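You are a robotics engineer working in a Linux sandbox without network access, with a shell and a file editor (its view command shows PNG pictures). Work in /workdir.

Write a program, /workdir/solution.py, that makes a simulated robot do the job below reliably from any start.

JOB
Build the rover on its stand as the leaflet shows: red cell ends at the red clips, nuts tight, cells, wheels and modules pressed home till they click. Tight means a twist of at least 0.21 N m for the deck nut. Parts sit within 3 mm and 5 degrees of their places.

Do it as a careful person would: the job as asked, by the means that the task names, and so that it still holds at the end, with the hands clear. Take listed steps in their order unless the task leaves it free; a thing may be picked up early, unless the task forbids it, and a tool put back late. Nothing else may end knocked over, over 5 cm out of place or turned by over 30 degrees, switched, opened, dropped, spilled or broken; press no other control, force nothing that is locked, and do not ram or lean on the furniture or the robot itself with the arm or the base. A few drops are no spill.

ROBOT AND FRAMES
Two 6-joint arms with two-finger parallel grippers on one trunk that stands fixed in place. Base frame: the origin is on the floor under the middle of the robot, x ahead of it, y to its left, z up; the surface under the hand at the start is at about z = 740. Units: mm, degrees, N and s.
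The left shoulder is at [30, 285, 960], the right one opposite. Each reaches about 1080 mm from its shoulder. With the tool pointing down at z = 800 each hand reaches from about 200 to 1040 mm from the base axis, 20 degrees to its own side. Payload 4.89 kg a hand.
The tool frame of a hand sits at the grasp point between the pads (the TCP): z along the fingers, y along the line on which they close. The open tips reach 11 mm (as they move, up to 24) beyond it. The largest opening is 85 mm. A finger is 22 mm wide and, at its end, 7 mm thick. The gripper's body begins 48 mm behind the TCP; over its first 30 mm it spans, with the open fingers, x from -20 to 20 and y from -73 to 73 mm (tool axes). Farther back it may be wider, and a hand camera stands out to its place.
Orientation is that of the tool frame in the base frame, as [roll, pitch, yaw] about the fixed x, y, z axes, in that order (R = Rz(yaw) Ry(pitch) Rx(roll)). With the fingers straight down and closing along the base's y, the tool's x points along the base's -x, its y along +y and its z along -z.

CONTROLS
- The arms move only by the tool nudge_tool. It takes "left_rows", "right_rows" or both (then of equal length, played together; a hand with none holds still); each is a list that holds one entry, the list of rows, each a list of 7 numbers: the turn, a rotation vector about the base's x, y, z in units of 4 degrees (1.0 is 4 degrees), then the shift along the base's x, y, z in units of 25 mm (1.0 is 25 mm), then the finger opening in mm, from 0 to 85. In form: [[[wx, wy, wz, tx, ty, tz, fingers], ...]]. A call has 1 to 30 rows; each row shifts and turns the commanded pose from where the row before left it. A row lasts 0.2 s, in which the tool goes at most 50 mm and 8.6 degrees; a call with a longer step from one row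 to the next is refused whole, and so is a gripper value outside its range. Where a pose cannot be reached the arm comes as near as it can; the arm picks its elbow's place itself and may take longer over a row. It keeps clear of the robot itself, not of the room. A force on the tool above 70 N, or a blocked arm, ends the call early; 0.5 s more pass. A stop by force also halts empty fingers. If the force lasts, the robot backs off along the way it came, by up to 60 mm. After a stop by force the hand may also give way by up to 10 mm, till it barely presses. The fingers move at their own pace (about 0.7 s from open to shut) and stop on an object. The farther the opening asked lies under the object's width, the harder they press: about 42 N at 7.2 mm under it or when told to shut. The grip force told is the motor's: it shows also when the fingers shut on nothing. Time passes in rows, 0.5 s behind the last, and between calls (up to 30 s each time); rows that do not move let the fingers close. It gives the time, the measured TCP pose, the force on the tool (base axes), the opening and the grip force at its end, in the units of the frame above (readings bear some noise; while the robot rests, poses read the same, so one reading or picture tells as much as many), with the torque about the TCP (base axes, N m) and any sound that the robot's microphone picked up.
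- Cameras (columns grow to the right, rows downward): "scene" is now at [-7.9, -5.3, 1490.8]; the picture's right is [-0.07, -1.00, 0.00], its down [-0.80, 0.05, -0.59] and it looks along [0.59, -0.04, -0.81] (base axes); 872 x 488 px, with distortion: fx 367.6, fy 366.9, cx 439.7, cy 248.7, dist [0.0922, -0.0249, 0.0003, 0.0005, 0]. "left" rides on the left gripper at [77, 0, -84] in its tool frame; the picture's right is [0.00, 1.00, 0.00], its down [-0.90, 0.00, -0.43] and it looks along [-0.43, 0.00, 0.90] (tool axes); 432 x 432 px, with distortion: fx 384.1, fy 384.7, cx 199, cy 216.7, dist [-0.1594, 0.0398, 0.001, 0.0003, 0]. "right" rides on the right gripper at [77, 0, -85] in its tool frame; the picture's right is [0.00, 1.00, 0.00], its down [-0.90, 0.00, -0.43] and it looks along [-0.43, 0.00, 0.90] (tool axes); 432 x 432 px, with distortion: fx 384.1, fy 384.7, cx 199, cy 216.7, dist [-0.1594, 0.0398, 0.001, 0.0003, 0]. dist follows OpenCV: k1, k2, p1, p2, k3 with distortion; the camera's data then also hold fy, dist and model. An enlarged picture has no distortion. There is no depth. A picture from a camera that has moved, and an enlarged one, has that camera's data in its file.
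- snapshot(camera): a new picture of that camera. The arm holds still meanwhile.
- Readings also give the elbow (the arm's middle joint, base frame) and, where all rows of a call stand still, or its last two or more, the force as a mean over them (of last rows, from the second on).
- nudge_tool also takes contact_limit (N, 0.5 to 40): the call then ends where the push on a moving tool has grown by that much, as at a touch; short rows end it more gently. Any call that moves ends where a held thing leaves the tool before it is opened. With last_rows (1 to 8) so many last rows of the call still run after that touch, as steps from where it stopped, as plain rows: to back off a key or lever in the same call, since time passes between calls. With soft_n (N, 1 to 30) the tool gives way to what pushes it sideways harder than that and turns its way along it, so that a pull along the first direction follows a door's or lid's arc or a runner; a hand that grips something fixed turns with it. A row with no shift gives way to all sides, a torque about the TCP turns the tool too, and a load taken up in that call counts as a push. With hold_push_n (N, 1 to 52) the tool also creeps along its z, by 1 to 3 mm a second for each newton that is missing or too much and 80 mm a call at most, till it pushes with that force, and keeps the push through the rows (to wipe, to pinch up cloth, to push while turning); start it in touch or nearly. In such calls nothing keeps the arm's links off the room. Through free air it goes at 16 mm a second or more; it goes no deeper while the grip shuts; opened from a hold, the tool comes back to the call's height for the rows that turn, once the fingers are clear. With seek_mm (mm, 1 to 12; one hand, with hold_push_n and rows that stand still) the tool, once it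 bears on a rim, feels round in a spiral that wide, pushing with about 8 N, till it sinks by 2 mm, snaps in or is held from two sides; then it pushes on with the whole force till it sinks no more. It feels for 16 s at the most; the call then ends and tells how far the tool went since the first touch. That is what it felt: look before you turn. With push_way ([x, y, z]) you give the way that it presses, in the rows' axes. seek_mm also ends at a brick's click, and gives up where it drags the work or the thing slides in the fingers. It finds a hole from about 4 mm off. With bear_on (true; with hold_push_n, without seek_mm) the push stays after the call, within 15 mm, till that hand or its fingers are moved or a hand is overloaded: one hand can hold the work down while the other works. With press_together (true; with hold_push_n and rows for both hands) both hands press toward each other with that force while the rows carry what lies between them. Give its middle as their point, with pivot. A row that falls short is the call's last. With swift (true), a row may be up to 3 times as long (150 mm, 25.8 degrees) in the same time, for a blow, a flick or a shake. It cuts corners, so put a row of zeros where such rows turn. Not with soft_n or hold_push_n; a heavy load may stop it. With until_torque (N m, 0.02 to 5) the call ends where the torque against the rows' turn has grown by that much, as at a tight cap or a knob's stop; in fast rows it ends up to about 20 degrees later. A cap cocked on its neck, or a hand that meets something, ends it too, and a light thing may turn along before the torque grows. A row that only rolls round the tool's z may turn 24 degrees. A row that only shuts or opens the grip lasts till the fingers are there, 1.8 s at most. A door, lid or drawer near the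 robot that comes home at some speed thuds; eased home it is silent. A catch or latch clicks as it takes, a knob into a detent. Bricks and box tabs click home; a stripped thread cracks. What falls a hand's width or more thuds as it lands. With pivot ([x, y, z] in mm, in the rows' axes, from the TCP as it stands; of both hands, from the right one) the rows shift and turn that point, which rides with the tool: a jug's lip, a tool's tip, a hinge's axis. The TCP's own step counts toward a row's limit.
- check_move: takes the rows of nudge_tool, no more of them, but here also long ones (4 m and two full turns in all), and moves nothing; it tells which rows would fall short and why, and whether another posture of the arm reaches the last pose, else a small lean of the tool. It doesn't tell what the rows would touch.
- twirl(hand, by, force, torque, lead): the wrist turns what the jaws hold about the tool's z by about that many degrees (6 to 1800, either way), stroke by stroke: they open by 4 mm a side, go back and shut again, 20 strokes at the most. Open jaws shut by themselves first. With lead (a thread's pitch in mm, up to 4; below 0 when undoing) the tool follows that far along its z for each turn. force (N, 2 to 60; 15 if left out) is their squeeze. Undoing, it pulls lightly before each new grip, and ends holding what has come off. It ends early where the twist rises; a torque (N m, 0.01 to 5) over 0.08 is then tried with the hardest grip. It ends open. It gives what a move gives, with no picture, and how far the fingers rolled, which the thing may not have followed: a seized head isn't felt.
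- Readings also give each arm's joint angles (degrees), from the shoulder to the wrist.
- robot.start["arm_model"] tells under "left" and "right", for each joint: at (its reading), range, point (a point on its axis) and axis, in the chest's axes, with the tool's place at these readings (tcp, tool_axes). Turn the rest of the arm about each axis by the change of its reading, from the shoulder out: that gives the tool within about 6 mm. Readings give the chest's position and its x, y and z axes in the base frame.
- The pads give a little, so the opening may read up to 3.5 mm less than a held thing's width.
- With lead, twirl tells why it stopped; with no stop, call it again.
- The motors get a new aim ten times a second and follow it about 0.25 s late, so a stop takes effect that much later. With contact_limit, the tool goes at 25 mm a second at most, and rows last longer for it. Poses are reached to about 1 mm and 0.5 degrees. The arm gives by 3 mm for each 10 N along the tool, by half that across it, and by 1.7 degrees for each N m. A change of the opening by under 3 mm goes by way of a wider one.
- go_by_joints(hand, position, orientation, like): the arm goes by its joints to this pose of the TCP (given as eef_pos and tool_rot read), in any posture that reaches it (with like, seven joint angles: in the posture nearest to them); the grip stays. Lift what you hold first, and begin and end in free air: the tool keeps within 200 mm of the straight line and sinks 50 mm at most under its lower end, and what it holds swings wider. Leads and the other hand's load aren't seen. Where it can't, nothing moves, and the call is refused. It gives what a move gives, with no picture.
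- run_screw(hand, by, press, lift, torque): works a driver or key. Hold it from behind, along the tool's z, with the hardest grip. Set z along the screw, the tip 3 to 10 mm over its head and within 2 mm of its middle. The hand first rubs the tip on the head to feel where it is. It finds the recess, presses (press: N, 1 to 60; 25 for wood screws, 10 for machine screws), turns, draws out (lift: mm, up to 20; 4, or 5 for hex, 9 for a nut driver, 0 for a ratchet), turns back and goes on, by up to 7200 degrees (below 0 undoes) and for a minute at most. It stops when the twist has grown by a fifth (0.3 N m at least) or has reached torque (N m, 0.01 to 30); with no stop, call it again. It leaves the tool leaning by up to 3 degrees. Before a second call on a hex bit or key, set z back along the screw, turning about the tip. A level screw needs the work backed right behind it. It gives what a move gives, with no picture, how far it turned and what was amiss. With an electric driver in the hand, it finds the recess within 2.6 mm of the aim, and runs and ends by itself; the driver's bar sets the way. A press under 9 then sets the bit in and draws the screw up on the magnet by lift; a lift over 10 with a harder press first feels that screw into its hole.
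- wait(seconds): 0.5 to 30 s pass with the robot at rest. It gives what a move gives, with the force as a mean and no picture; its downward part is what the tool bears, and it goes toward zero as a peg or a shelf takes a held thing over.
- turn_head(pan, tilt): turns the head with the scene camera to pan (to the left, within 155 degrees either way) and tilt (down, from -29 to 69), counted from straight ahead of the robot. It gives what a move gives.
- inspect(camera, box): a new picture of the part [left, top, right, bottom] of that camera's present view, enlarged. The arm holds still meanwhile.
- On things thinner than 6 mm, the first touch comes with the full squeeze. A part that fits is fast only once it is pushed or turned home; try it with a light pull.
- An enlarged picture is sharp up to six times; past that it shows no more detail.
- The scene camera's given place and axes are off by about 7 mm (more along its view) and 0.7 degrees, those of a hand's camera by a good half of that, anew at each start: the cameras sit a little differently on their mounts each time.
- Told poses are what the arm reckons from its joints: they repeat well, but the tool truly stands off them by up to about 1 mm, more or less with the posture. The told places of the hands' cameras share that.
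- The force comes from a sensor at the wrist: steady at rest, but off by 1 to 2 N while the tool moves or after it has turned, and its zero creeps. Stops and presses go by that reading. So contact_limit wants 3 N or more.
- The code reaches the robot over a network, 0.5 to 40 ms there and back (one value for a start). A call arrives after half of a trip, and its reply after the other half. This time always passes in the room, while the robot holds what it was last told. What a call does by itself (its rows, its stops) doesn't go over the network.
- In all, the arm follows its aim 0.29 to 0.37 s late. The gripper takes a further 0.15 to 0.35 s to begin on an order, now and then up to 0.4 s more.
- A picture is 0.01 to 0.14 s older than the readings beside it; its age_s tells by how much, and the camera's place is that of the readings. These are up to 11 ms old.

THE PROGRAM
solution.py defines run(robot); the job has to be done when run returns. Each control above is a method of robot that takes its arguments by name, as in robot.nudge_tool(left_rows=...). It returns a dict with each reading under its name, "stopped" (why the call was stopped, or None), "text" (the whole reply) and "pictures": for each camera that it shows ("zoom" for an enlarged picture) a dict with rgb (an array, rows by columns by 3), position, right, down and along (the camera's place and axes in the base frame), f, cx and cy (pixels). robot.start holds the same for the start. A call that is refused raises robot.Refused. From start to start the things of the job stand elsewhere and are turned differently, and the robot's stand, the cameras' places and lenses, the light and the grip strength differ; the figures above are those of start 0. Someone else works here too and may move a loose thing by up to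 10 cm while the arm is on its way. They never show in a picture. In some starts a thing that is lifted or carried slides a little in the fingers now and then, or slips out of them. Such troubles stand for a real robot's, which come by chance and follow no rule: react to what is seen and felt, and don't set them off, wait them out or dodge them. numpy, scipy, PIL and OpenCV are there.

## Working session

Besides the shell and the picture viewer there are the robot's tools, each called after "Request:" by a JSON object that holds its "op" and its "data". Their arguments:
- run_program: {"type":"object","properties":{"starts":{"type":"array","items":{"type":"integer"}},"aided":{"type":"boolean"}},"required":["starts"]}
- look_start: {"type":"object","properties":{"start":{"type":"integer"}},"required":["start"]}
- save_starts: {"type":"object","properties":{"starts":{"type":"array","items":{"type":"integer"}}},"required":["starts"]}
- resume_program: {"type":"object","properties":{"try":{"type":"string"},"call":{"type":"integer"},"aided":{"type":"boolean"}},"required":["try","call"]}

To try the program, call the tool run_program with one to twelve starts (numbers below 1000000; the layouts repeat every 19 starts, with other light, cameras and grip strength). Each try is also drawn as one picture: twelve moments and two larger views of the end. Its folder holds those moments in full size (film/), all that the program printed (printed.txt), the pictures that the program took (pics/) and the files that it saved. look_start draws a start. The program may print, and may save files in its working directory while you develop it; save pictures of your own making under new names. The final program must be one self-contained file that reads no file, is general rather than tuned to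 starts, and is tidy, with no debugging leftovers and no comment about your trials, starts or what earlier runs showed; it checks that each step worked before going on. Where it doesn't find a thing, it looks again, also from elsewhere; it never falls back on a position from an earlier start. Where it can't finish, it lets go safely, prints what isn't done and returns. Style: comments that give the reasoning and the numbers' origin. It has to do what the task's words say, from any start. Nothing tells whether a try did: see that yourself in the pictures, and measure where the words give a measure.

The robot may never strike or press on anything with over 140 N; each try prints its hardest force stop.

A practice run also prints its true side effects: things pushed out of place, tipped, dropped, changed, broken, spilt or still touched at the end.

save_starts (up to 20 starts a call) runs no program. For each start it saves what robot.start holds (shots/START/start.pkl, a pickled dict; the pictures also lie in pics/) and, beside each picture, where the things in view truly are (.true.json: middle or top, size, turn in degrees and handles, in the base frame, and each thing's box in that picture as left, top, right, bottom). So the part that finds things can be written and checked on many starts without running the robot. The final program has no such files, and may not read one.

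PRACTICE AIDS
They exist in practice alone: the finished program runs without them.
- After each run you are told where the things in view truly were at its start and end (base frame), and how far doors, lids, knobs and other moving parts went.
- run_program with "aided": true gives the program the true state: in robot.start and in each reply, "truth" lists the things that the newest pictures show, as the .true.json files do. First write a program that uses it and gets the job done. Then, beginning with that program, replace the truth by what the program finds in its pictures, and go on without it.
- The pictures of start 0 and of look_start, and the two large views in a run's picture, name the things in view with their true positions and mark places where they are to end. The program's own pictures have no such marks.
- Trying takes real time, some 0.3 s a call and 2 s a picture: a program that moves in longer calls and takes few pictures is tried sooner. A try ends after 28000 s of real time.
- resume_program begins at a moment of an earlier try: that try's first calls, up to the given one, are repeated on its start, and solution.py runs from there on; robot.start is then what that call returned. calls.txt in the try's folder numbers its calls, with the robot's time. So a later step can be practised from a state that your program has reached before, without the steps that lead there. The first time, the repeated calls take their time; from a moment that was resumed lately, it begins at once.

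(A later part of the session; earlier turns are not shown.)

```bash
cd /workdir; cat -n src/30_bench.py
```

```text
     1	
     2	
     3	# ---------------------------------------------------------------------------- what lies where
     4	
     5	FAINT, LIKELY, SURE = 0.1, 0.2, 0.4     # scores of a fit from which a part is taken to be there
     6	
     7	
     8	def calibrate(views, pose, guess, spread, reaches, slack=1):
     9	    """Fit the chassis and the camera's seat on its mount together; give both and the worst match.
    10	
    11	    The chassis is held to the guess within spread.  A hand's camera sits within about 0.5 degrees
    12	    and 5 mm (more along its view) of where it is told to; slack multiplies that.
    13	    """
    14	    mount = inverse(views[0].told) @ views[0].pose
    15	    stiffness = np.diag(1 / np.r_[spread, slack * np.array([0.5, 0.5, 0.5, 5, 5, 10])])
    16	    for reach in reaches:
    17	        rows = [(stiffness, stiffness @ np.r_[twist_between(pose, guess), twist_between(mount, np.eye(4))])]
    18	        for view in views:
    19	            outline = Outline(view, CHASSIS.at(pose), reach)
    20	            by_chassis, shifts = outline.equations(pose, reach)
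    21	            rows.append((np.hstack([by_chassis, -outline.equations(view.pose, reach)[0]]), shifts))
    22	        step = np.linalg.lstsq(*(np.concatenate(r) for r in zip(*rows)), rcond=None)[0]
    23	        pose, mount = twisted(pose, step[:6]), twisted(mount, step[6:])
    24	        for view in views:
    25	            view.pose = view.told @ mount
    26	    return pose, mount, min(float(Outline(v, CHASSIS.at(pose), 1).agreement().mean()) for v in views)
    27	
    28	
    29	def find_chassis(view):
    30	    """The chassis' pose in a picture that shows all of it, and the match.  Its nose faces the robot."""
    31	    found = [(np.eye(4), 0)]
    32	    for pixel in blobs(view, PLATE, None)[:3]:
    33	        spot = view.on_level(pixel, PLATE_HEIGHT) - 5 * EZ
    34	        for guess in [pose for pose in guesses(view, PLATE, spot, 60, None) if pose[0, 0] > 0][:1]:
    35	            found.append(settle([view], PLATE, guess, None, (0.01, 0.01, 10, 20, 20, 0.01), (8, 6, 4, 3, 2, 1.5)))
    36	        if found[-1][1] > 0.25:
    37	            break
    38	    return max(found, key=lambda f: f[1])
    39	
    40	
    41	def mat_gains(view, rover):
    42	    """The white balance that gives the mat its known colour."""
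    43	    points = np.array([(x, y, MAT_Z) for x in range(-180, 150, 10) for y in range(-400, 400, 10) if abs(y) > 85])
    44	    pixels = view.project(apply(rover, points))
    45	    colours = sample(view.raw, pixels[view.inside(pixels)][None])[0] + 1.0
    46	    gains = MAT_COLOUR / np.median(colours / colours.mean(1, keepdims=True), 0)
    47	    return gains / gains.mean()
    48	
    49	
    50	def find_leaflet(view, rover):
    51	    """The leaflet's pose in the rover's frame, by the dark lines between its drawings."""
    52	    dark = ramp(cv2.morphologyEx(view.hsv[..., 2], cv2.MORPH_BLACKHAT, np.ones((5, 5))), 0.02, 0.12)
    53	    dark *= ramp(cv2.blur(view.likeness(WHITE), (9, 9)), 0.5, 0.8)          # lines on blank paper only
    54	    grid = np.array([(0, y, z) for y in LEAFLET_COLUMNS for z in np.arange(5, 180, 12)]
    55	                    + [(0, y, z) for z in LEAFLET_ROWS[:3] for y in np.arange(-200, 200, 12)], float)
    56	
    57	    def pose(x, y, yaw):
    58	        return frame((x, y, TABLE_Z), turn(EZ * yaw) @ turn(EY * LEAFLET_LEAN))
    59	
    60	    best = (0, 210, 0, 0)
    61	    for step, counts in ((5, (14, 45, 8)), (1.5, (4, 4, 4))):
    62	        lines = cv2.GaussianBlur(dark, (0, 0), 0.5 * step * view.fineness())
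    63	        xs, ys, yaws = (middle + np.arange(-n, n + 1) * size
    64	                        for middle, n, size in zip(best[1:], counts, (step, step, 0.35 * step)))
    65	        places, tops = np.array([(x, y, 0) for x in xs for y in ys]), []
    66	        for yaw in yaws:
    67	            pixels = view.project(apply(rover, apply(pose(0, 0, yaw), grid) + places[:, None]))
    68	            scores = (sample(lines, pixels) * view.inside(pixels)).mean(1)
    69	            tops.append((scores.max(), *places[scores.argmax(), :2], yaw))
    70	        best = max(tops)
    71	    return pose(*best[1:])
    72	
    73	
    74	def gap(obstacles, kind, pose):
    75	    """The least distance, up to 50 mm, between a part at that pose and the obstacles."""
    76	    near = obstacles.near(apply(pose, kind.middle), kind.radius + 50)
    77	    return float(near.distances(apply(pose, kind.skin)).min(initial=50))
    78	
    79	
    80	def grazing(sight):
    81	    """Whether a line of sight goes down at less than 35 degrees."""
    82	    return angle_between(sight, -EZ) > 55
    83	
    84	
    85	class Part:
    86	    def __init__(self, kind, pose, score=0.0):
    87	        self.kind, self.pose, self.score = kind, pose, score
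    88	
    89	    def solid(self):
    90	        return self.kind.solid.at(self.pose)
    91	
    92	    def middle(self):
    93	        return apply(self.pose, self.kind.middle)
    94	
    95	    def tipped(self):
    96	        """How far it is from lying the usual way up."""
    97	        return float(np.degrees(np.arccos(np.clip((self.pose @ self.kind.twins)[:, 2, 2].max(), -1, 1))))
    98	
    99	    def merit(self):
   100	        """The score, less a little if it lies in an unusual way."""
   101	        return self.score * (1 if self.tipped() < 45 else 0.8)
   102	
   103	    def overlaps(self, other):
   104	        return np.linalg.norm(self.middle()[:2] - other.middle()[:2]) < min(self.kind.radius, 18) + 3
   105	
   106	
   107	class Bench:
   108	    """What is known to lie on the table."""
   109	
   110	    def __init__(self, rover, leaflet):
   111	        self.rover, self.leaflet = rover, leaflet
   112	        self.loose, self.fitted = [], []                # fitted parts are kept in the rover's frame
   113	        self.doubts = []                                # poor fits and last sightings of missing parts
   114	        self.lost = []                                  # parts that a close look did not bear out
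   115	
   116	    def built(self):
   117	        """The rover as far as it is built, in its own frame."""
   118	        return CHASSIS + sum(part.solid() for part in self.fitted)
   119	
   120	    def things(self, but=None):
   121	        fixed = (self.built() + STAND + LEAFLET.at(self.leaflet)).at(self.rover)
   122	        return sum((part.solid() for part in self.loose if part is not but), fixed)
   123	
   124	    def parts(self, kind):
   125	        return [part for part in self.loose if part.kind is kind]
   126	
   127	    def missing(self, kind):
   128	        return kind.count - sum(part.kind is kind for part in self.loose + self.fitted)
   129	
   130	    def lose(self, part):
   131	        """Give up a part's place; the search for it starts there."""
   132	        self.loose = [other for other in self.loose if other is not part]
   133	        self.lost.append(part)
   134	        self.doubts.append(Part(part.kind, part.pose, 1))
   135	
   136	    def on_mat(self, point):
   137	        """How far within the mat's border a point lies; below zero it is off the mat."""
   138	        local = apply(inverse(self.rover @ MAT.poses[0]), point)
   139	        return (MAT.halves[0] - np.abs(local))[..., :2].min(-1)
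   140	
   141	    def levels(self, view, kind, pixel):
   142	        """The heights at which a part in that pixel may lie."""
   143	        inside = self.on_mat(view.on_level(pixel, self.rover[2, 3] + MAT_Z + 5))
   144	        levels = [MAT_Z + 8] * (kind is DECK) + [MAT_Z] * int(inside > -25) + [TABLE_Z] * int(inside < 15)
   145	        if self.built().at(self.rover).cast(view.eye, view.rays(pixel[None]))[1][0] >= 0:
   146	            levels += [0] + [DECK_TOP for part in self.fitted if part.kind is DECK]
   147	        return [self.rover[2, 3] + level for level in levels]
   148	
   149	    def ground(self, view, part, others, slack):
   150	        """The part moved along the line of sight till it rests on something, and fitted again.
   151	
   152	        One picture tells distances poorly, but a part neither floats nor sinks into the floor.
   153	        """
   154	        pose, kind, ray = part.pose, part.kind, unit(part.middle() - view.eye)
   155	        for _ in range(3):
   156	            drop = min(gap(FLOOR.at(self.rover), kind, pose), max(0, gap(others, kind, pose)))
   157	            if abs(drop) > slack:
   158	                pose = shifted(pose, ray * drop / max(0.3, -ray[2]))
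   159	        if pose is part.pose:
   160	            return part
   161	        return Part(kind, *settle([view], kind, pose, others, resting_spread(pose, kind, 1, 0.1), (2, 1.5, 1)))
   162	
   163	    def detect(self, view, kind, pixel, others):
   164	        """The best fit of such a part that takes in that pixel."""
   165	        found, slack = [Part(kind, np.eye(4))], max(12, 0.9 * kind.radius)
   166	        for level in self.levels(view, kind, pixel):
   167	            spot = view.on_level(pixel, level + 10) - 10 * EZ
   168	            near = others.near(spot, kind.radius + slack + 60)
   169	            for guess in guesses(view, kind, spot, slack, near):
   170	                middle = apply(guess, kind.middle)
   171	                # It may hang over the mat's border, or lie on the rover's clips.
   172	                tilt = 10 if abs(self.on_mat(middle)) < kind.radius or level > self.rover[2, 3] - 1 else 1
   173	                part = Part(kind, *settle([view], kind, guess, near, resting_spread(guess, kind, tilt, tilt / 4), (5, 4, 2.5, 1.5)))
   174	                found.append(self.ground(view, part, near, 2.5) if part.score > 0.1 else part)
   175	        return max(found, key=Part.merit)
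   176	
   177	    def search(self, views):
   178	        """Add the parts that are missing and that one of these views shows."""
   179	        for kind in filter(self.missing, KINDS):
   180	            found, others = [], self.things()
   181	            for view in views:
   182	                view.set_mat(MAT.at(self.rover))
   183	                pixels, misses = blobs(view, kind, others), 0
   184	                for pixel in pixels[self.on_mat(view.on_level(pixels, self.rover[2, 3] + MAT_Z)) > -200]:
   185	                    sure = [part for part in found if part.score > SURE]
   186	                    if misses == 10 or len(sure) >= self.missing(kind) and misses:
   187	                        break
   188	                    if all(part.solid().cast(view.eye, view.rays(pixel[None]))[1][0] < 0 for part in sure):
   189	                        part = self.detect(view, kind, pixel, others)
   190	                        found = [other for other in found if not (other.overlaps(part) and other.score < part.score)]
   191	                        found += [part] * (not any(other.overlaps(part) for other in found))
   192	                        misses += part.score < SURE
   193	            for part in sorted(found, key=lambda p: -p.score):
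   194	                least = SURE if any(other.kind is kind and other.overlaps(part) for other in self.lost) else LIKELY
   195	                if part.score > 0.1 and self.things().distances(part.middle()[None]).min() > 3:
   196	                    (self.loose if part.score > least and self.missing(kind) else self.doubts).append(part)
   197	
   198	    def measure(self, view, part):
   199	        """Measure a known part anew; give False, and give it up, if it should show there and doesn't."""
   200	        kind, others = part.kind, self.things(but=part).near(part.middle(), 200)
   201	        if shown(view, kind, part.pose, others) < 0.3:
   202	            return True
   203	        view.set_mat(MAT.at(self.rover))
   204	        fresh, found, view = self.detect(view, kind, view.project(part.middle()), others), [], view.lenient()
   205	        # It most likely lies flat, but it may also lean on something.
   206	        for pose, tilt, trust in ((fresh.pose, 0.7, 1.1), (fresh.pose, 12, 1), (part.pose, 12, 1)):
   207	            reaches = (2, 1.5, 1, 0.7) if tilt < 1 else (5, 4, 3, 2, 1.5, 1, 0.7)
   208	            one = Part(kind, *settle([view], kind, pose, others, resting_spread(pose, kind, tilt, tilt * 0.4), reaches))
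   209	            one = self.ground(view, one, others, 0.6) if one.score > 0.1 else one
   210	            found.append((one.merit() * trust, one))
   211	        best = max(found, key=lambda f: f[0])[1]
   212	        if best.score < LIKELY or others.distances(best.middle()[None]).min(initial=9) < -4:
   213	            self.lose(part)
   214	            return False
   215	        # A grazing view tells distances poorly: it only moves a part that has plainly gone elsewhere.
   216	        if not grazing(part.middle() - view.eye) or np.linalg.norm(best.middle() - part.middle()) > 5:
   217	            part.pose, part.score = best.pose, best.score
   218	        return True
   219	
   220	    def follow_rover(self, views, others, reach):
   221	        """Measure the rover anew, for it has play in its stand and the mat can slide; give it as seen, or None.
   222	
   223	        Its height doesn't change, but a view from the side shows how far the arm errs in height there.
   224	        """
   225	        reaches = [r for r in (16, 12, 9, 6, 4, 2.5, 1.5, 1, 0.7) if r <= reach]
   226	        spread = (0.01, 0.01, reach / 8, reach / 2, reach / 2, 1 if grazing(views[0].pose[:3, 2]) else 0.01)
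   227	        pose, match = fit(views, self.built(), self.rover, spread, reaches, STAND.at(self.rover) + others)
   228	        if match < LIKELY:
   229	            return None
   230	        self.rover = shifted(pose, EZ * (self.rover[2, 3] - pose[2, 3]))
   231	        return pose
```

```bash
cd /workdir; cat -n src/40_arm.py; cat -n src/50_plan.py
```

```text
     1	
     2	
     3	# ------------------------------------------------------------------------------------ the arms
     4	
     5	DOWN = np.diag([-1.0, 1.0, -1.0])       # fingers straight down, camera on the robot's side
     6	
     7	
     8	class Trouble(Exception):
     9	    """A step did not go as planned."""
    10	
    11	
    12	def pointing(yaw=0, tilt=0):
    13	    """The tool pointing down, turned by yaw and then tilted so as to raise its camera."""
    14	    return turn(EZ * yaw) @ DOWN @ turn(EY * tilt)
    15	
    16	
    17	def upright(pose):
    18	    """The nearest rotation in which the tool points straight down."""
    19	    return swing(pose[:3, 2], -EZ) @ pose[:3, :3]
    20	
    21	
    22	def between(start, goal, step, long_way=False):
    23	    """Poses on the straight way from start to goal, at most step mm and 8 degrees apart."""
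    24	    lean = turn_vector(swing(start[:3, 2], goal[:3, 2]))
    25	    roll = turn_vector((turn(lean) @ start[:3, :3]).T @ goal[:3, :3])[2]
    26	    roll -= long_way * np.copysign(360, roll)
    27	    shift = goal[:3, 3] - start[:3, 3]
    28	    count = int(max(np.linalg.norm(shift) / step, (np.linalg.norm(lean) + abs(roll)) / 8)) + 1
    29	    return [frame(start[:3, 3] + share * shift, turn(lean * share) @ start[:3, :3] @ turn(EZ * roll * share))
    30	            for share in np.arange(1, count + 1) / count]
    31	
    32	
    33	class Arm:
    34	    """One arm with its gripper and camera."""
    35	
    36	    JOINTS = [0, 1, 3, 4, 5, 6]         # the readings have a seventh entry that never moves
    37	
    38	    def __init__(self, robot, side, readings):
    39	        self.robot, self.side, self.readings = robot, side, readings
    40	        self.sign = 1 if side == 'left' else -1
    41	        self.opening, self.load, self.clicked = 85, None, False
    42	        self.other = self.aside = self.parked = None    # the other arm; this one's waiting pose, and its body there
    43	        self.mount, self.gains = np.eye(4), np.ones(3)
    44	        self.camera = inverse(self.pose) @ View(robot.start['pictures'][side]).told
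    45	        model = robot.start['arm_model'][side]
    46	        chest = frame(robot.start['chest position'], np.array(robot.start['chest axes']).T)
    47	        self.zero, self.range = (np.array(model[key])[self.JOINTS] for key in ('at', 'range'))
    48	        self.points = apply(chest, np.array(model['point'])[self.JOINTS])
    49	        self.axes = unit(np.array(model['axis'])[self.JOINTS] @ chest[:3, :3].T)
    50	        self.tool = chest @ frame(model['tcp'], np.array(model['tool_axes']).T)
    51	
    52	    @property
    53	    def pose(self):
    54	        angles = self.readings[self.side + '_tool_rot']
    55	        return frame(self.readings[self.side + '_eef_pos'], Rotation.from_euler('xyz', angles, degrees=True).as_matrix())
    56	
    57	    @property
    58	    def joints(self):
    59	        return np.array(self.readings[self.side + '_joint angles'])[self.JOINTS]
    60	
    61	    @property
    62	    def width(self):
    63	        return self.readings[self.side + '_width']
    64	
    65	    @property
    66	    def force(self):
    67	        return np.array(self.readings[self.side + '_contact_force'])
    68	
    69	    def chain(self, joints):
    70	        """The tool's pose at these joint angles, with a point on each joint's axis and that axis."""
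    71	        rotation, shift, points, axes = np.eye(3), np.zeros(3), [], []
    72	        for point, axis, angle in zip(self.points, self.axes, joints - self.zero):
    73	            points.append(rotation @ point + shift)
    74	            axes.append(rotation @ axis)
    75	            rotation = rotation @ turn(axis * angle)
    76	            shift = points[-1] - rotation @ point
    77	        return frame(shift, rotation) @ self.tool, np.array(points), np.array(axes)
    78	
    79	    def solve(self, goal, joints=None, spare=0):
    80	        """Joint angles for a pose, near the given ones or in the usual posture; None if out of reach.
    81	
    82	        They keep spare degrees more than is needed from the stops, and from a straight elbow or wrist.
    83	        """
    84	        fresh = joints is None
    85	        if fresh:
    86	            roll = turn_vector(self.tool[:3, :3].T @ swing(goal[:3, 2], self.tool[:3, 2]) @ goal[:3, :3])[2]
    87	            joints = self.zero + np.eye(6)[5] * roll * np.sign(self.axes[5] @ self.tool[:3, 2])
    88	        for _ in range(30):
    89	            pose, points, axes = self.chain(joints)
    90	            # A radian counts as 300 mm; the damping keeps the steps small near full stretch.
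    91	            error = np.r_[goal[:3, 3] - pose[:3, 3], 300 * np.radians(turn_vector(goal[:3, :3] @ pose[:3, :3].T))]
    92	            if np.linalg.norm(error) < 0.5:
    93	                if fresh:
    94	                    joints[5] = (joints[5] + 180) % 360 - 180
    95	                room = np.minimum(joints - self.range[:, 0], self.range[:, 1] - joints) - (3, 3, 7, 3, 3, 3)
    96	                return joints if min(*room, 70 - abs(abs(joints[4]) - 90)) > spare else None
    97	            jacobian = np.vstack([np.cross(axes, pose[:3, 3] - points).T, 300 * axes.T])
    98	            step = np.degrees(jacobian.T @ np.linalg.solve(jacobian @ jacobian.T + 25 * np.eye(6), error))
    99	            joints = joints + step * min(1, 20 / np.abs(step).max())
   100	        return None
   101	
   102	    def links(self, joints):
   103	        """Points along the forearm and the wrist, which are about 55 mm in radius."""
   104	        points = self.chain(joints)[1]
   105	        return np.concatenate([np.linspace(a, b, 4) for a, b in zip(points[2:4], points[3:5])])
   106	
   107	    def body(self, joints):
   108	        """The arm and the hand as rods thick enough to take in their housings and the camera."""
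   109	        pose, points, _ = self.chain(joints)
   110	        points = [*points[1:], apply(pose, 20 * EZ)]
   111	        return sum(rod(a, b, 95, HAND) for a, b in zip(points, points[1:]) if np.linalg.norm(b - a) > 1)
   112	
   113	    def clears(self, joints, obstacles, neighbour):
   114	        """Whether the links keep off the obstacles, and links and hand off the other arm's body."""
   115	        pose, links = self.chain(joints)[0], self.links(joints)
   116	        hand = apply(pose, np.outer((0, -80, -160), EZ))
   117	        return obstacles.distances(links).min() > 65 and neighbour.distances(np.r_[links, hand]).min() > 100
   118	
   119	    def route(self, start, goal, joints, step=40):
   120	        """A straight way that the joints can follow, as (pose, joint angles) pairs, or None.
   121	
   122	        The wrist turns less than a full circle, so it may have to roll the long way round.
   123	        """
   124	        for long_way in (False, True):
   125	            found, angles = [], joints
   126	            for pose in between(start, goal, step, long_way):
   127	                angles = self.solve(pose, angles)
   128	                if angles is None:
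   129	                    break
   130	                found.append((pose, angles))
   131	            else:
   132	                return found
   133	        return None
   134	
   135	    def call(self, control, **arguments):
   136	        reply = getattr(self.robot, control)(**arguments)
   137	        self.readings.update(reply)
   138	        self.clicked |= any(line.startswith('heard') and ('snap' in line or 'click' in line)
   139	                            for line in reply['text'].splitlines())
   140	        return reply
   141	
   142	    def play(self, poses, **options):
   143	        """Go through these poses; give the reason if the move ended early."""
   144	        poses = [self.pose, *poses]
   145	        rows = [[*map(float, turn_vector(b[:3, :3] @ a[:3, :3].T) / 4), *map(float, (b[:3, 3] - a[:3, 3]) / 25),
   146	                 float(self.opening)] for a, b in zip(poses, poses[1:])]
   147	        for first in range(0, len(rows), 30):
   148	            stopped = self.call('nudge_tool', **{self.side + '_rows': [rows[first:first + 30]]}, **options)['stopped']
   149	            if stopped:
   150	                return stopped
   151	        return None
   152	
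   153	    def follow(self, poses):
   154	        """Go through these poses in free air."""
   155	        stopped = self.play([*poses, poses[-1]])
   156	        if stopped:
   157	            raise Trouble(f'the {self.side} arm was stopped: {stopped}')
   158	        error = twist_between(self.pose, poses[-1])
   159	        if np.linalg.norm(error[3:]) > 12 or np.linalg.norm(error[:3]) > 4:
   160	            raise Trouble(f'the {self.side} arm fell short of its aim')
   161	
   162	    def line(self, goal, step=25):
   163	        self.follow(between(self.pose, goal, step))
   164	
   165	    def trim(self, goal, tolerance=0.2):
   166	        """Go to a pose nearby and take out what the arm's sag leaves over."""
   167	        for _ in range(4):
   168	            error = twist_between(self.pose, goal)
   169	            if np.linalg.norm(error[3:]) < tolerance and np.linalg.norm(error[:3]) < tolerance:
   170	                break
   171	            self.line(goal, 10)
   172	
   173	    def feel(self, goal, limit=4, step=4):
   174	        """Go slowly toward a pose; give whether something was touched on the way."""
   175	        return self.play(between(self.pose, goal, step), contact_limit=limit) is not None
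   176	
   177	    def press(self, way, force, **options):
   178	        """Push along a way with that force for 1.6 s, then take the load off.
   179	
   180	        The arm gives by about 0.25 mm for each N, and would lunge that far when the fingers open.
   181	        """
   182	        self.play([self.pose] * 8, hold_push_n=force, push_way=way.tolist(), **options)
   183	        self.play([shifted(self.pose, 0.25 * min(0, self.force @ way) * way)] * 2)
   184	
   185	    def grip(self, opening):
   186	        self.opening = float(np.clip(opening, 0, 85))
   187	        self.play([self.pose] * 2)
   188	
   189	    def look(self):
   190	        """A view through the hand's camera; an enlargement of the whole picture has no distortion."""
   191	        rows, columns = self.robot.start['pictures'][self.side]['rgb'].shape[:2]
   192	        picture = self.robot.inspect(camera=self.side, box=[0, 0, columns, rows])['pictures']['zoom']
   193	        return View(picture, self.mount, self.gains, fingers(np.clip(self.width, 0, 85)).at(self.pose))
   194	
   195	    def facing(self, point, distance, rotation):
   196	        """The pose with that rotation from which the camera sees the point in its middle."""
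   197	        return frame(point - rotation @ apply(self.camera, EZ * distance), rotation)
     1	
     2	
     3	# ------------------------------------------------------------------------------------ planning
     4	
     5	HOVER = 40          # the hand takes its last look this far short of a grasp
     6	PLAY = 7            # the fingers open by this much to let go
     7	BARRED = 100        # a cost that rules a pose out
     8	
     9	
    10	def clearance(obstacles, width, pose):
    11	    """The least distance, up to 8 mm, between the hand at that pose and the obstacles."""
    12	    solid, skin = hand_model(round(width))
    13	    obstacles = obstacles.at(inverse(pose))
    14	    near = solid.distances(obstacles.poses[:, :3, 3]).min(0) < np.linalg.norm(obstacles.halves, axis=1) + 8
    15	    return float(obstacles.only(near).distances(skin).min(initial=8))
    16	
    17	
    18	def lean(pose):
    19	    """How far the fingers point from straight down."""
    20	    return np.degrees(np.arccos(np.clip(-pose[..., 2, 2], -1, 1)))
    21	
    22	
    23	def turned(poses, other):
    24	    """By how much these poses are turned against another."""
    25	    return np.degrees(np.arccos(np.clip(((poses[..., :3, :3] * other[:3, :3]).sum((-2, -1)) - 1) / 2, -1, 1)))
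    26	
    27	
    28	def backed(pose, distance):
    29	    """The hand drawn back along its fingers."""
    30	    return shifted(pose, -distance * pose[:3, 2])
    31	
    32	
    33	class Place:
    34	    """Where a part is to go: its pose there, and the way by which it comes in.
    35	
    36	    The part starts travel mm short of that pose, and slant is how far the fingers may point off
    37	    the way.  Within catch mm of the pose it may be let go; without a catch it has to click.
    38	    turns are the other poses that would do as well.
    39	    """
    40	
    41	    def __init__(self, kind, pose, travel, slant, catch=None, way=-EZ, turns=None):
    42	        self.kind, self.pose, self.travel, self.slant, self.catch, self.way = kind, pose, travel, slant, catch, way
    43	        self.turns = np.array(kind.twins if turns is None else turns)
    44	
    45	    def short(self, pose, distance):
    46	        return shifted(pose, -distance * self.way)
    47	
    48	    def at(self, rover):
    49	        return Place(self.kind, rover @ self.pose, self.travel, self.slant, self.catch, rover[:3, :3] @ self.way, self.turns)
    50	
    51	
    52	class Plan:
    53	    """A way to take a part and set it in a place: the hand's poses at both ends."""
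    54	
    55	    def __init__(self, cost, arm, part, place, width, pick, opening, slide, put):
    56	        self.cost, self.arm, self.part, self.place, self.width = cost, arm, part, place, width
    57	        self.pick, self.opening, self.slide, self.put = pick, opening, slide, put
    58	        self.hover = backed(pick, HOVER)
    59	        self.turn = inverse(place.pose) @ put @ inverse(pick) @ part.pose      # which of the place's turns it is
    60	
    61	    def fits(self, width):
    62	        """Whether that reading of the opening means the part is held; the pads give up to 3.5 mm."""
    63	        return -4.5 < width - self.width < 2.5
    64	
    65	
    66	@functools.lru_cache(None)
    67	def grasps(kind):
    68	    """All different grasps of a kind as (cost, width, the hand's pose in the part's frame)."""
    69	    found = {}
    70	    for rank, (point, closing, width, most, least) in enumerate(kind.grips):
    71	        for side, angle in itertools.product((1, -1), range(0, 360, 15)):
    72	            along = turn(closing * angle) @ -EZ
    73	            rotation = np.array([np.cross(side * closing, along), side * closing, along]).T
    74	            # Gripping 6 mm off the pads' middle dodges a neighbour, or gets a tilted pad deeper.
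    75	            for offset, reach in itertools.product((0, 6, -6), np.arange(most, least - 0.1, -1.5)):
    76	                pose = frame(point - rotation @ (offset, 0, fingertip(width) - reach), rotation)
    77	                alike = min(tuple(twin.ravel()) for twin in np.round(kind.twins @ pose + 1e-6, 2))
    78	                found.setdefault(alike, (1.5 * min(rank, 3) + abs(offset) / 5 + 0.6 * (most - reach), width, pose))
    79	    return list(found.values())
    80	
    81	
    82	def cheapest(poses, costs, judge):
    83	    """(cost, pose, ...) for the best of these poses, or None; judge gives (added cost, ...) or None."""
    84	    best = None
    85	    for k in np.argsort(costs):
    86	        if costs[k] >= (best[0] - 0.3 if best else BARRED):
    87	            break
    88	        verdict = judge(poses[k])
    89	        if verdict and (best is None or costs[k] + verdict[0] < best[0]):
    90	            best = (costs[k] + verdict[0], poses[k], *verdict[1:])
    91	    return best
    92	
    93	
    94	class Planner:
    95	    """Chooses the arm and the grasp with which a part gets to a place and nothing is hit.
    96	
    97	    failed lists the (arm, pose) of grasps that came to nothing; their like is avoided.
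    98	    """
    99	
   100	    def __init__(self, bench, part, failed=()):
   101	        self.part, self.failed = part, failed
   102	        self.floor, self.things = FLOOR.at(bench.rover), bench.things(but=part)
   103	        self.known = {}
   104	
   105	    def once(self, function, *arguments):
   106	        """The function's result, worked out only the first time; the last argument is a pose."""
   107	        key = (function.__name__, *arguments[:-1], arguments[-1].round(2).tobytes())
   108	        if key not in self.known:
   109	            self.known[key] = function(*arguments)
   110	        return self.known[key]
   111	
   112	    def room(self, width, pose):
   113	        """Clearance from things; the floor's height is well known, so 1.2 mm is ample there."""
   114	        floor = clearance(self.floor, width, pose)
   115	        return floor - 1.2 if floor < 1.2 else clearance(self.things, width, pose)
   116	
   117	    def awkwardness(self, width, poses):
   118	        """The costs of these poses at first sight: upright with the camera toward the robot is best."""
   119	        tips = np.array([(x, y * (width / 2 + 3), fingertip(width), 1) for x in (-11, 11) for y in (-1, 1)])
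   120	        corners = (poses @ tips.T)[:, :3].transpose(0, 2, 1).reshape(-1, 3)
   121	        sunk = self.floor.distances(corners).min(0).reshape(-1, 4).min(1) < 1.2
   122	        return np.where(sunk | (lean(poses) > 61), BARRED, (lean(poses) / 20) ** 2 + 0.3 * (1 + poses[:, 0, 0]))
   123	
   124	    def reaches(self, arm, poses):
   125	        joints = None
   126	        for pose in poses:
   127	            joints = arm.solve(pose, joints, 6)         # the way there needs some leeway
   128	            if joints is None or not arm.clears(joints, self.floor + self.things, arm.other.parked):
   129	                return False
   130	        return True
   131	
   132	    def slide(self, width, pose):
   133	        """The shift along the floor that frees the part from under an overhang, or None."""
   134	        shifts = [np.zeros(3)] + [turn(EZ * a) @ EX * far + 1.5 * EZ for far in (12, 25, 45) for a in range(0, 360, 45)]
   135	        least = min(0.5, self.once(self.gap, self.part.pose) - 0.3)
   136	        for shift in shifts:
   137	            way = [shift * share for share in (0.5, 1)] + [shift + EZ * z for z in (6, 12, 20, 30, 45)]
   138	            if (all(self.once(self.gap, shifted(self.part.pose, s)) > least for s in way)
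   139	                    and all(clearance(self.things, width, shifted(pose, s)) > 0.5 for s in way[::2])):
   140	                return shift
   141	        return None
   142	
   143	    def gap(self, pose):
   144	        return gap(self.things, self.part.kind, pose)
   145	
   146	    def approach(self, width, pose):
   147	        """(cost, opening, slide) of coming in to grasp at that pose, or None."""
   148	        options = []
   149	        for spare in (16, 10, 6) if self.room(width, pose) >= 1 else ():
   150	            opening = min(85, width + spare)
   151	            room = min(self.room(opening, backed(pose, back)) for back in (0, 12, 26, HOVER))
   152	            if room >= 1:
   153	                options.append((0.3 * (16 - spare) + 1.5 * max(0, 5 - room), opening))
   154	            if room >= 5:
   155	                break
   156	        slide = self.slide(width, pose) if options else None
   157	        return None if slide is None else (*min(options), slide)
   158	
   159	    def judge_pick(self, arm, width, pose):
   160	        approach, hover = self.once(self.approach, width, pose), backed(pose, HOVER)
   161	        if not approach or not self.reaches(arm, (pose, hover, shifted(pose, 90 * EZ))):
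   162	            return None
   163	        eye, skin = (hover @ arm.camera)[:3, 3], apply(self.part.pose, self.part.kind.skin[::7])
   164	        hidden = np.mean(self.things.cast(eye, unit(skin - eye))[0] < np.linalg.norm(skin - eye, axis=1) - 3)
   165	        tried = sum(other is arm and turned(pose, before) < 20 and np.linalg.norm(pose[:3, 3] - before[:3, 3]) < 25
   166	                    for other, before in self.failed)
   167	        return approach[0] + 6 * hidden + 4 * tried, *approach[1:]
   168	
   169	    def entry(self, width, place, pose):
   170	        """The clearance on the way in to a place, while letting go and on the way out."""
   171	        room = 8
   172	        for opening, at in ((width, pose), (width + PLAY, pose), (width + PLAY, backed(pose, 15)),
   173	                            (width, place.short(pose, place.travel / 2)), (width, place.short(pose, place.travel))):
   174	            room = min(room, self.room(opening, at)) if room >= 1 else room
   175	        return room
   176	
   177	    def judge_put(self, arm, width, place, pose):
   178	        room, start = self.once(self.entry, width, place, pose), place.short(pose, place.travel)
   179	        if room < 1 or not self.reaches(arm, (pose, start, shifted(start, 60 * EZ))):
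   180	            return None
   181	        # A camera that looks along the way in sees the errors that matter, those across it.
   182	        sight = unit(pose[:3, 3] - (pose @ arm.camera)[:3, 3])
   183	        return (max(0, 3 - room) + 8 * max(0, 0.7 - sight @ place.way),)
   184	
   185	    def plan(self, place, arms, hovering=False):
   186	        """The best plan, or None.  A hand that hovers over the part already is turned as little as may be."""
   187	        kind, options, best = self.part.kind, [], None
   188	        for cost, width, grasp in grasps(kind):
   189	            picks, puts = self.part.pose @ kind.twins @ grasp, place.pose @ place.turns @ grasp
   190	            slanting = puts[:, :3, 2] @ place.way < np.cos(np.radians(place.slant + 1))
   191	            if lean(picks).min() > 61 or slanting.all():
   192	                continue
   193	            pick_costs = self.awkwardness(width, picks) + (turned(picks, arms[0].pose) / 25 if hovering else 0)
   194	            put_costs = self.awkwardness(width, puts) + BARRED * slanting
   195	            for rank, arm in enumerate(arms):
   196	                own = cost + 0.7 * rank + np.linalg.norm(self.part.middle()[:2] - arm.points[0, :2]) / 150
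   197	                options.append((own + pick_costs.min() + put_costs.min(), own, arm, width, grasp,
   198	                                picks, pick_costs, puts, put_costs))
   199	        for least, cost, arm, width, grasp, picks, pick_costs, puts, put_costs in sorted(options, key=lambda o: o[0]):
   200	            if least >= (0.85 * best.cost if best else BARRED):
   201	                break
   202	            if hand_model(round(width))[0].only(slice(2, None)).at(grasp).distances(kind.skin).min() < 0.5:
   203	                continue
   204	            pick = cheapest(picks, pick_costs, lambda pose: self.once(self.judge_pick, arm, width, pose))
   205	            put = pick and cheapest(puts, put_costs, lambda pose: self.judge_put(arm, width, place, pose))
   206	            if put and (best is None or cost + pick[0] + put[0] < best.cost):
   207	                best = Plan(cost + pick[0] + put[0], arm, self.part, place, width, *pick[1:], put[1])
   208	        return best
```

```bash
cd /workdir; cat -n src/60_build.py | sed -n 1,270p
```

```text
     1	
     2	
     3	# ------------------------------------------------------------------------------------ the build
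     4	
     5	PITCH, THREAD = 1.25, 7.4       # the studs are M8, and a nut meets the thread this far above the deck
     6	TIGHT = 0.3                     # N m, with a margin over the 0.21 asked
     7	PUSH = 9                        # enough for every click; the mat slides from 11 N, a gripped part from 15
     8	ATTEMPTS = 8                    # for each part
     9	LOOKOUT = 60                    # from this height the camera sees the rover under a held wheel
    10	
    11	
    12	def places():
    13	    """The places in the order of the leaflet's steps, in the rover's frame."""
    14	    studs, corners = (STUD_X, -STUD_X), [(x, side) for side in (1, -1) for x in (STUD_X, -STUD_X)]
    15	    return [
    16	        *(Place(SPACER, frame((x, 0, 10)), 50, 60, 25) for x in studs),
    17	        *(Place(CELL, frame((x, 0, 9)), 20, 0) for x in (CELL_X, -CELL_X)),
    18	        Place(LINE, frame((-105.2, 0, 0)), 14, 0),
    19	        *(Place(MOTOR, frame((x, side * POCKET_Y, 10), turn(EZ * (90 - 90 * side))), 15, 15, 4) for x, side in corners),
    20	        Place(DECK, frame((0, 0, DECK_Z)), 30, 15, 8),
    21	        *(Place(NUT, frame((x, 0, DECK_TOP + 7)), 24, 0, 13) for x in studs),
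    22	        *(Place(WHEEL, frame((x, side * 65, 10), turn(EX * 90)), 20, 60, way=-side * EY) for x, side in corners),
    23	        Place(BOARD, frame((0, 0, DECK_TOP)), 14, 0),
    24	        Place(BEACON, frame((94, 0, DECK_TOP)), 14, 0),
    25	        Place(SONAR, frame((-94, 0, DECK_TOP)), 14, 0),
    26	    ]
    27	
    28	
    29	class Builder:
    30	    def __init__(self, robot):
    31	        self.robot, self.readings = robot, dict(robot.start)
    32	        self.arms = [Arm(robot, side, self.readings) for side in ('left', 'right')]     # the busy one first
    33	        self.arms[0].other, self.arms[1].other = self.arms[::-1]
    34	        self.bench = self.wide = self.held = None       # held: the plan by which the load was taken
    35	        self.scene_mount, self.scene_gains = np.eye(4), np.ones(3)
    36	        self.failed, self.faults = [], []
    37	
    38	    # ---- getting about
    39	
    40	    def is_free(self, arm, way):
    41	        """Whether the hand, its load and the arm keep clear of everything along a route."""
    42	        # The floor counts as 36 mm higher: a part not yet seen may stand that tall.
    43	        obstacles = self.bench.things() + FLOOR.at(shifted(self.bench.rover, 36 * EZ))
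    44	        width, neighbour = arm.width if arm.load else max(arm.width, arm.opening), arm.other.body(arm.other.joints)
    45	        return all(clearance(obstacles, width, pose) >= 7 and arm.clears(joints, obstacles, neighbour)
    46	                   and (not arm.load or gap(obstacles, arm.load.kind, pose @ arm.load.pose) >= 7)
    47	                   for pose, joints in way)
    48	
    49	    def find_way(self, arm, goal):
    50	        """Routes up, across and down to a pose, or None.  A load is carried low, in case it slips."""
    51	        start = arm.pose
    52	        for height, detour in itertools.product((20, 40, 60, 85, 120, 170, 240), (0, 1, 2)):
    53	            corners = [shifted(pose, EZ * max(0, self.bench.rover[2, 3] + height - pose[2, 3])) for pose in (start, goal)]
    54	            if detour == 1:                             # set the hand upright for the way across
    55	                corners[1:1] = [frame(pose[:3, 3], upright(pose)) for pose in corners]
    56	            if detour == 2:                             # go by the middle of the table
    57	                middle = self.bench.rover[:3, 3] + (-60, 100 * arm.sign, height)
    58	                corners.insert(1, frame(middle, upright(start)))
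    59	            legs, joints = [], arm.joints
    60	            for a, b in zip([start, *corners], [*corners, goal]):
    61	                legs.append(arm.route(a, b, joints, 30))
    62	                if legs[-1] is None:
    63	                    break
    64	                joints = legs[-1][-1][1]
    65	            if legs[-1] and self.is_free(arm, sum(legs[1:-1], [])):
    66	                return [[pose for pose, _ in leg] for leg in legs]
    67	        return None
    68	
    69	    def travel(self, arm, goal, opening=None):
    70	        legs = self.find_way(arm, goal)
    71	        if not legs:
    72	            raise Trouble(f'there is no free way for the {arm.side} arm')
    73	        for number, leg in enumerate(legs):
    74	            if number == 1 and opening is not None:
    75	                arm.opening = opening
    76	            if number == 1 or np.abs(twist_between(arm.pose, leg[-1])).max() > 2:
    77	                arm.follow(leg)
    78	
    79	    def use(self, arm):
    80	        """Clear the table for one arm: the other waits out to its side."""
    81	        if np.linalg.norm(arm.other.pose[:3, 3] - arm.other.aside[:3, 3]) > 20:
    82	            self.travel(arm.other, arm.other.aside)
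    83	        self.arms = [arm, arm.other]
    84	
    85	    def raise_hands(self):
    86	        """Both hands high and ahead of their shoulders, where they hide nothing from the head."""
    87	        for arm in self.arms:
    88	            goal = frame((560, arm.sign * 330, 1150), pointing())
    89	            if self.bench:
    90	                self.travel(arm, goal)
    91	            else:
    92	                arm.line(goal)
    93	
    94	    # ---- looking
    95	
    96	    def zoom(self, centre, xs, ys, zs):
    97	        """An enlarged view from the head of a region round a point."""
    98	        pixels = self.wide.project(centre + np.array(list(itertools.product(xs, ys, zs))))
    99	        box = np.clip([pixels.min(0) - 5, pixels.max(0) + 5], 0, self.wide.size).astype(int).ravel().tolist()
   100	        return View(self.robot.inspect(camera='scene', box=box)['pictures']['zoom'], self.scene_mount, self.scene_gains)
   101	
   102	    def overview(self):
   103	        """Views of the mat's two halves and of the table round them."""
   104	        return [self.zoom(self.bench.rover[:3, 3], (-280, 230), (-60 * side, 540 * side), (TABLE_Z, 0)) for side in (1, -1)]
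   105	
   106	    def find_rover(self):
   107	        """Find the chassis and the leaflet from the head, turning it if need be; give the view."""
   108	        for head in (None, (0, 55), (25, 55), (-25, 55), (0, 40)):
   109	            if head:
   110	                self.robot.turn_head(pan=head[0], tilt=head[1])
   111	            self.wide = View(self.robot.snapshot(camera='scene')['pictures']['scene'])
   112	            spots = self.wide.on_level(blobs(self.wide, PLATE, None), PLATE_HEIGHT)
   113	            for spot in spots[np.linalg.norm(spots[:, :2] - (600, 0), axis=1) < 400][:2]:
   114	                view = self.zoom(spot, (-150, 400), (-250, 250), (TABLE_Z, 120))
   115	                rover, score = find_chassis(view)
   116	                if score > LIKELY:
   117	                    self.scene_gains = mat_gains(view, rover)
   118	                    view.balance(self.scene_gains)
   119	                    self.bench = Bench(rover, find_leaflet(view, rover))
   120	                    return view
   121	        raise Trouble('the chassis is not to be seen')
   122	
   123	    def touch(self, arm, point, reach):
   124	        """Feel with shut fingers for a top within reach of that point's height; give how much higher it is."""
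   125	        above = frame(point + EZ * (fingertip(0) + reach), upright(arm.pose))
   126	        self.travel(arm, above, opening=0)
   127	        felt = arm.feel(shifted(above, -2 * reach * EZ), step=2)
   128	        rise = arm.pose[2, 3] - fingertip(0) - point[2]
   129	        arm.line(backed(arm.pose, HOVER))
   130	        if not felt:
   131	            raise Trouble('nothing was felt where something should be')
   132	        return rise
   133	
   134	    def calibrate_hand(self, arm, first):
   135	        """Find how a hand's camera sits, from views of the chassis; the first hand also places the rover.
   136	
   137	        Turning the hand between views tells the camera's place from the rover's; shifting it tells their turns apart.
   138	        """
   139	        self.use(arm)
   140	        rover, views = self.bench.rover, []
   141	        spread = (0.3, 0.3, 2, 20, 20, 3) if first else (0.1, 0.1, 0.1, 0.7, 0.7, 0.7)
   142	        for distance, y, yaw, tilt in ((300, 0, 0, -20), (240, 70, 0, 10), (240, -70, 0, 10), (240, 0, -75 * arm.sign, 0),
   143	                                       (240, 0, 75 * arm.sign, 0), (240, 0, 150 * arm.sign, -10)):
   144	            pose = arm.facing(rover[:3, 3] + y * EY, distance, pointing(yaw, tilt))
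   145	            if not self.find_way(arm, pose):
   146	                continue
   147	            self.travel(arm, pose, opening=85)
   148	            views.append(arm.look())
   149	            if len(views) == 1:
   150	                arm.gains = mat_gains(views[0], rover)
   151	                views[0].balance(arm.gains)
   152	                seen, score = find_chassis(views[0])
   153	                rover = seen if score > LIKELY else rover
   154	            rover, arm.mount, match = calibrate(views, rover, self.bench.rover, spread, (12, 9, 6, 4, 2.5, 1.5))
   155	        if first and match > 0.3:
   156	            self.bench.rover = rover
   157	            self.travel(arm, frame(rover[:3, 3] + 100 * EZ, pointing()))
   158	            self.bench.rover = shifted(rover, EZ * self.touch(arm, rover[:3, 3], 20))   # the plate's middle is bare
   159	            spread = (0.3, 0.3, 2, 20, 20, 0.05)
   160	        rover, arm.mount, match = calibrate(views, rover, self.bench.rover, spread, (3, 2, 1.5, 1, 0.7))
   161	        if match < 0.3:
   162	            raise Trouble(f'the {arm.side} camera does not make out the chassis')
   163	        if first:
   164	            self.bench.rover = rover
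   165	        return views
   166	
   167	    def prepare(self):
   168	        """Find the rover, calibrate the three cameras on it and find all parts."""
   169	        self.raise_hands()
   170	        views = [self.find_rover(), *self.overview()]
   171	        seen = self.bench.rover
   172	        for arm in self.arms:                           # clear of the other arm's work, and of the walls
   173	            arm.aside = frame((350, seen[1, 3] + arm.sign * 500, 1050), pointing())
   174	            arm.parked = arm.body(arm.solve(arm.aside))
   175	        self.arms.sort(key=lambda arm: -arm.sign * seen[1, 3])
   176	        close = [view for k, arm in enumerate(list(self.arms)) for view in self.calibrate_hand(arm, k == 0)]
   177	        for view in views:
   178	            view.pose = shifted(view.pose, self.bench.rover[:3, 3] - seen[:3, 3])
   179	        self.scene_mount = calibrate(views, self.bench.rover, self.bench.rover, (0.01,) * 6, (4, 3, 2, 1.5, 1), 2)[1]
   180	        self.bench.leaflet = find_leaflet(views[0], self.bench.rover)
   181	        self.bench.search(views[1:])
   182	        self.bench.search(close[1::2])
   183	        self.hunt(KINDS, lambda: not any(map(self.bench.missing, KINDS)))
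   184	
   185	    def survey(self):
   186	        """Look over the whole table again from the head, and give up parts that have plainly gone."""
   187	        self.raise_hands()
   188	        views = self.overview()
   189	        self.bench.follow_rover(views, None, 16)
   190	        for part in list(self.bench.loose):
   191	            others = self.bench.things(but=part).near(part.middle(), 200)
   192	            spread = resting_spread(part.pose, part.kind, 2, 2)
   193	            scores = [settle([view], part.kind, part.pose, others, spread)[1]
   194	                      for view in views if shown(view, part.kind, part.pose, others) > 0.8]
   195	            if max(scores, default=1) < 0.1:
   196	                self.bench.lose(part)
   197	        return views
   198	
   199	    def peer(self, point, distance, yaws=(0, 60, -60, 120, -120)):
   200	        """A view of a point through one hand's camera, in a list; empty if no hand gets there."""
   201	        arms = sorted(self.arms, key=lambda arm: -arm.sign * (point[1] - self.bench.rover[1, 3]) - 150 * (arm is self.arms[0]))
   202	        for yaw, tilt, arm in itertools.product(yaws, (5, -20, 25), arms):
   203	            pose = arm.facing(point, distance, pointing(yaw, tilt))
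   204	            joints = arm.solve(pose)
   205	            if joints is not None and arm.clears(joints, self.bench.things(), arm.other.parked):
   206	                self.use(arm)
   207	                if self.find_way(arm, pose):
   208	                    self.travel(arm, pose, opening=85)
   209	                    return [arm.look()]
   210	        return []
   211	
   212	    def hunt(self, kinds, enough):
   213	        """Look for missing parts: at the doubtful places, from the head, then all over the table."""
   214	        grid = [(x, side * y, MAT_Z) for side in (1, -1) for y in (110, 330, 550) for x in (-190, -10, 170)]
   215	        visited = []
   216	        for spot in [None, *apply(self.bench.rover, grid)]:
   217	            for _ in range(3 if spot is None else 1):
   218	                doubts = [part for part in self.bench.doubts if part.kind in kinds and self.bench.missing(part.kind)
   219	                          and not any(part.kind is other.kind and part.overlaps(other) for other in visited)]
   220	                if doubts and not enough():
   221	                    visited.append(max(doubts, key=lambda part: part.score))
   222	                    self.bench.search(self.peer(visited[-1].middle(), 280 if visited[-1].score == 1 else 200))
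   223	            if enough():
   224	                break
   225	            self.bench.search(self.survey() if spot is None else self.peer(spot, 260))
   226	        self.bench.doubts = [part for part in self.bench.doubts if self.bench.missing(part.kind) and part not in visited]
   227	
   228	    # ---- choosing
   229	
   230	    def choose(self, place):
   231	        """The best plan among the loose parts of that kind, or None."""
   232	        best = None
   233	        for part in sorted(self.bench.parts(place.kind), key=lambda p: np.linalg.norm(p.middle() - place.pose[:3, 3])):
   234	            plan = Planner(self.bench, part, self.failed).plan(place, self.arms)
   235	            if plan and (best is None or plan.cost < best.cost):
   236	                best = plan
   237	            if best and best.cost < 8 + place.slant / 5:
   238	                break
   239	        return best
   240	
   241	    def relay(self, part):
   242	        """A plan that lays a part out in the open, as nearly the right way up as may be, or None."""
   243	        kind, planner = part.kind, Planner(self.bench, part, self.failed)
   244	        spots = apply(self.bench.rover, [(x, y, MAT_Z) for x in range(-160, 101, 20) for y in range(-380, 381, 20)])
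   245	        obstacles = self.bench.things() + planner.floor.only(FLOOR.paints == WOOD)
   246	        room = np.minimum(obstacles.distances(spots).min(0), self.bench.on_mat(spots) + 30) - kind.radius
   247	        costs = np.linalg.norm(spots - part.middle(), axis=1) + np.abs(spots[:, 1]) + 15 * np.maximum(0, 60 - room)
   248	        for up, spot in itertools.product(kind.ups, spots[np.argsort(costs)[[0, 8]]]):
   249	            pose = kind.resting(up, 0, spot)
   250	            if up is kind.ups[0] or Part(kind, pose).tipped() < part.tipped() - 30:
   251	                turns = [inverse(pose) @ kind.resting(up, yaw, spot) @ twin for yaw in range(0, 360, 30) for twin in kind.twins]
   252	                turns = np.unique(np.round(turns, 4) + 0.0, axis=0)
   253	                plan = planner.plan(Place(kind, pose, 12, 60, turns=turns), self.arms)
   254	                if plan:
   255	                    return plan
   256	        return None
   257	
   258	    def make_room(self, kind):
   259	        """No part of this kind can go straight to its place: lay one out, or else one that is in its way."""
   260	        parts = self.bench.parts(kind)
   261	        near = [other for other in self.bench.loose for part in parts
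   262	                if other.kind is not kind and gap(other.solid(), kind, part.pose) < 35]
   263	        for part in parts + near:
   264	            plan = self.relay(part)
   265	            if plan:
   266	                plan = self.take(plan)
   267	                return self.lay(plan.arm, plan.put)
   268	        for part in parts:                              # it may have been seen wrongly from afar
   269	            for view in self.peer(part.middle(), 170, np.roll((0, 60, -60, 120, -120), len(self.failed))):
   270	                self.bench.measure(view, part)
```

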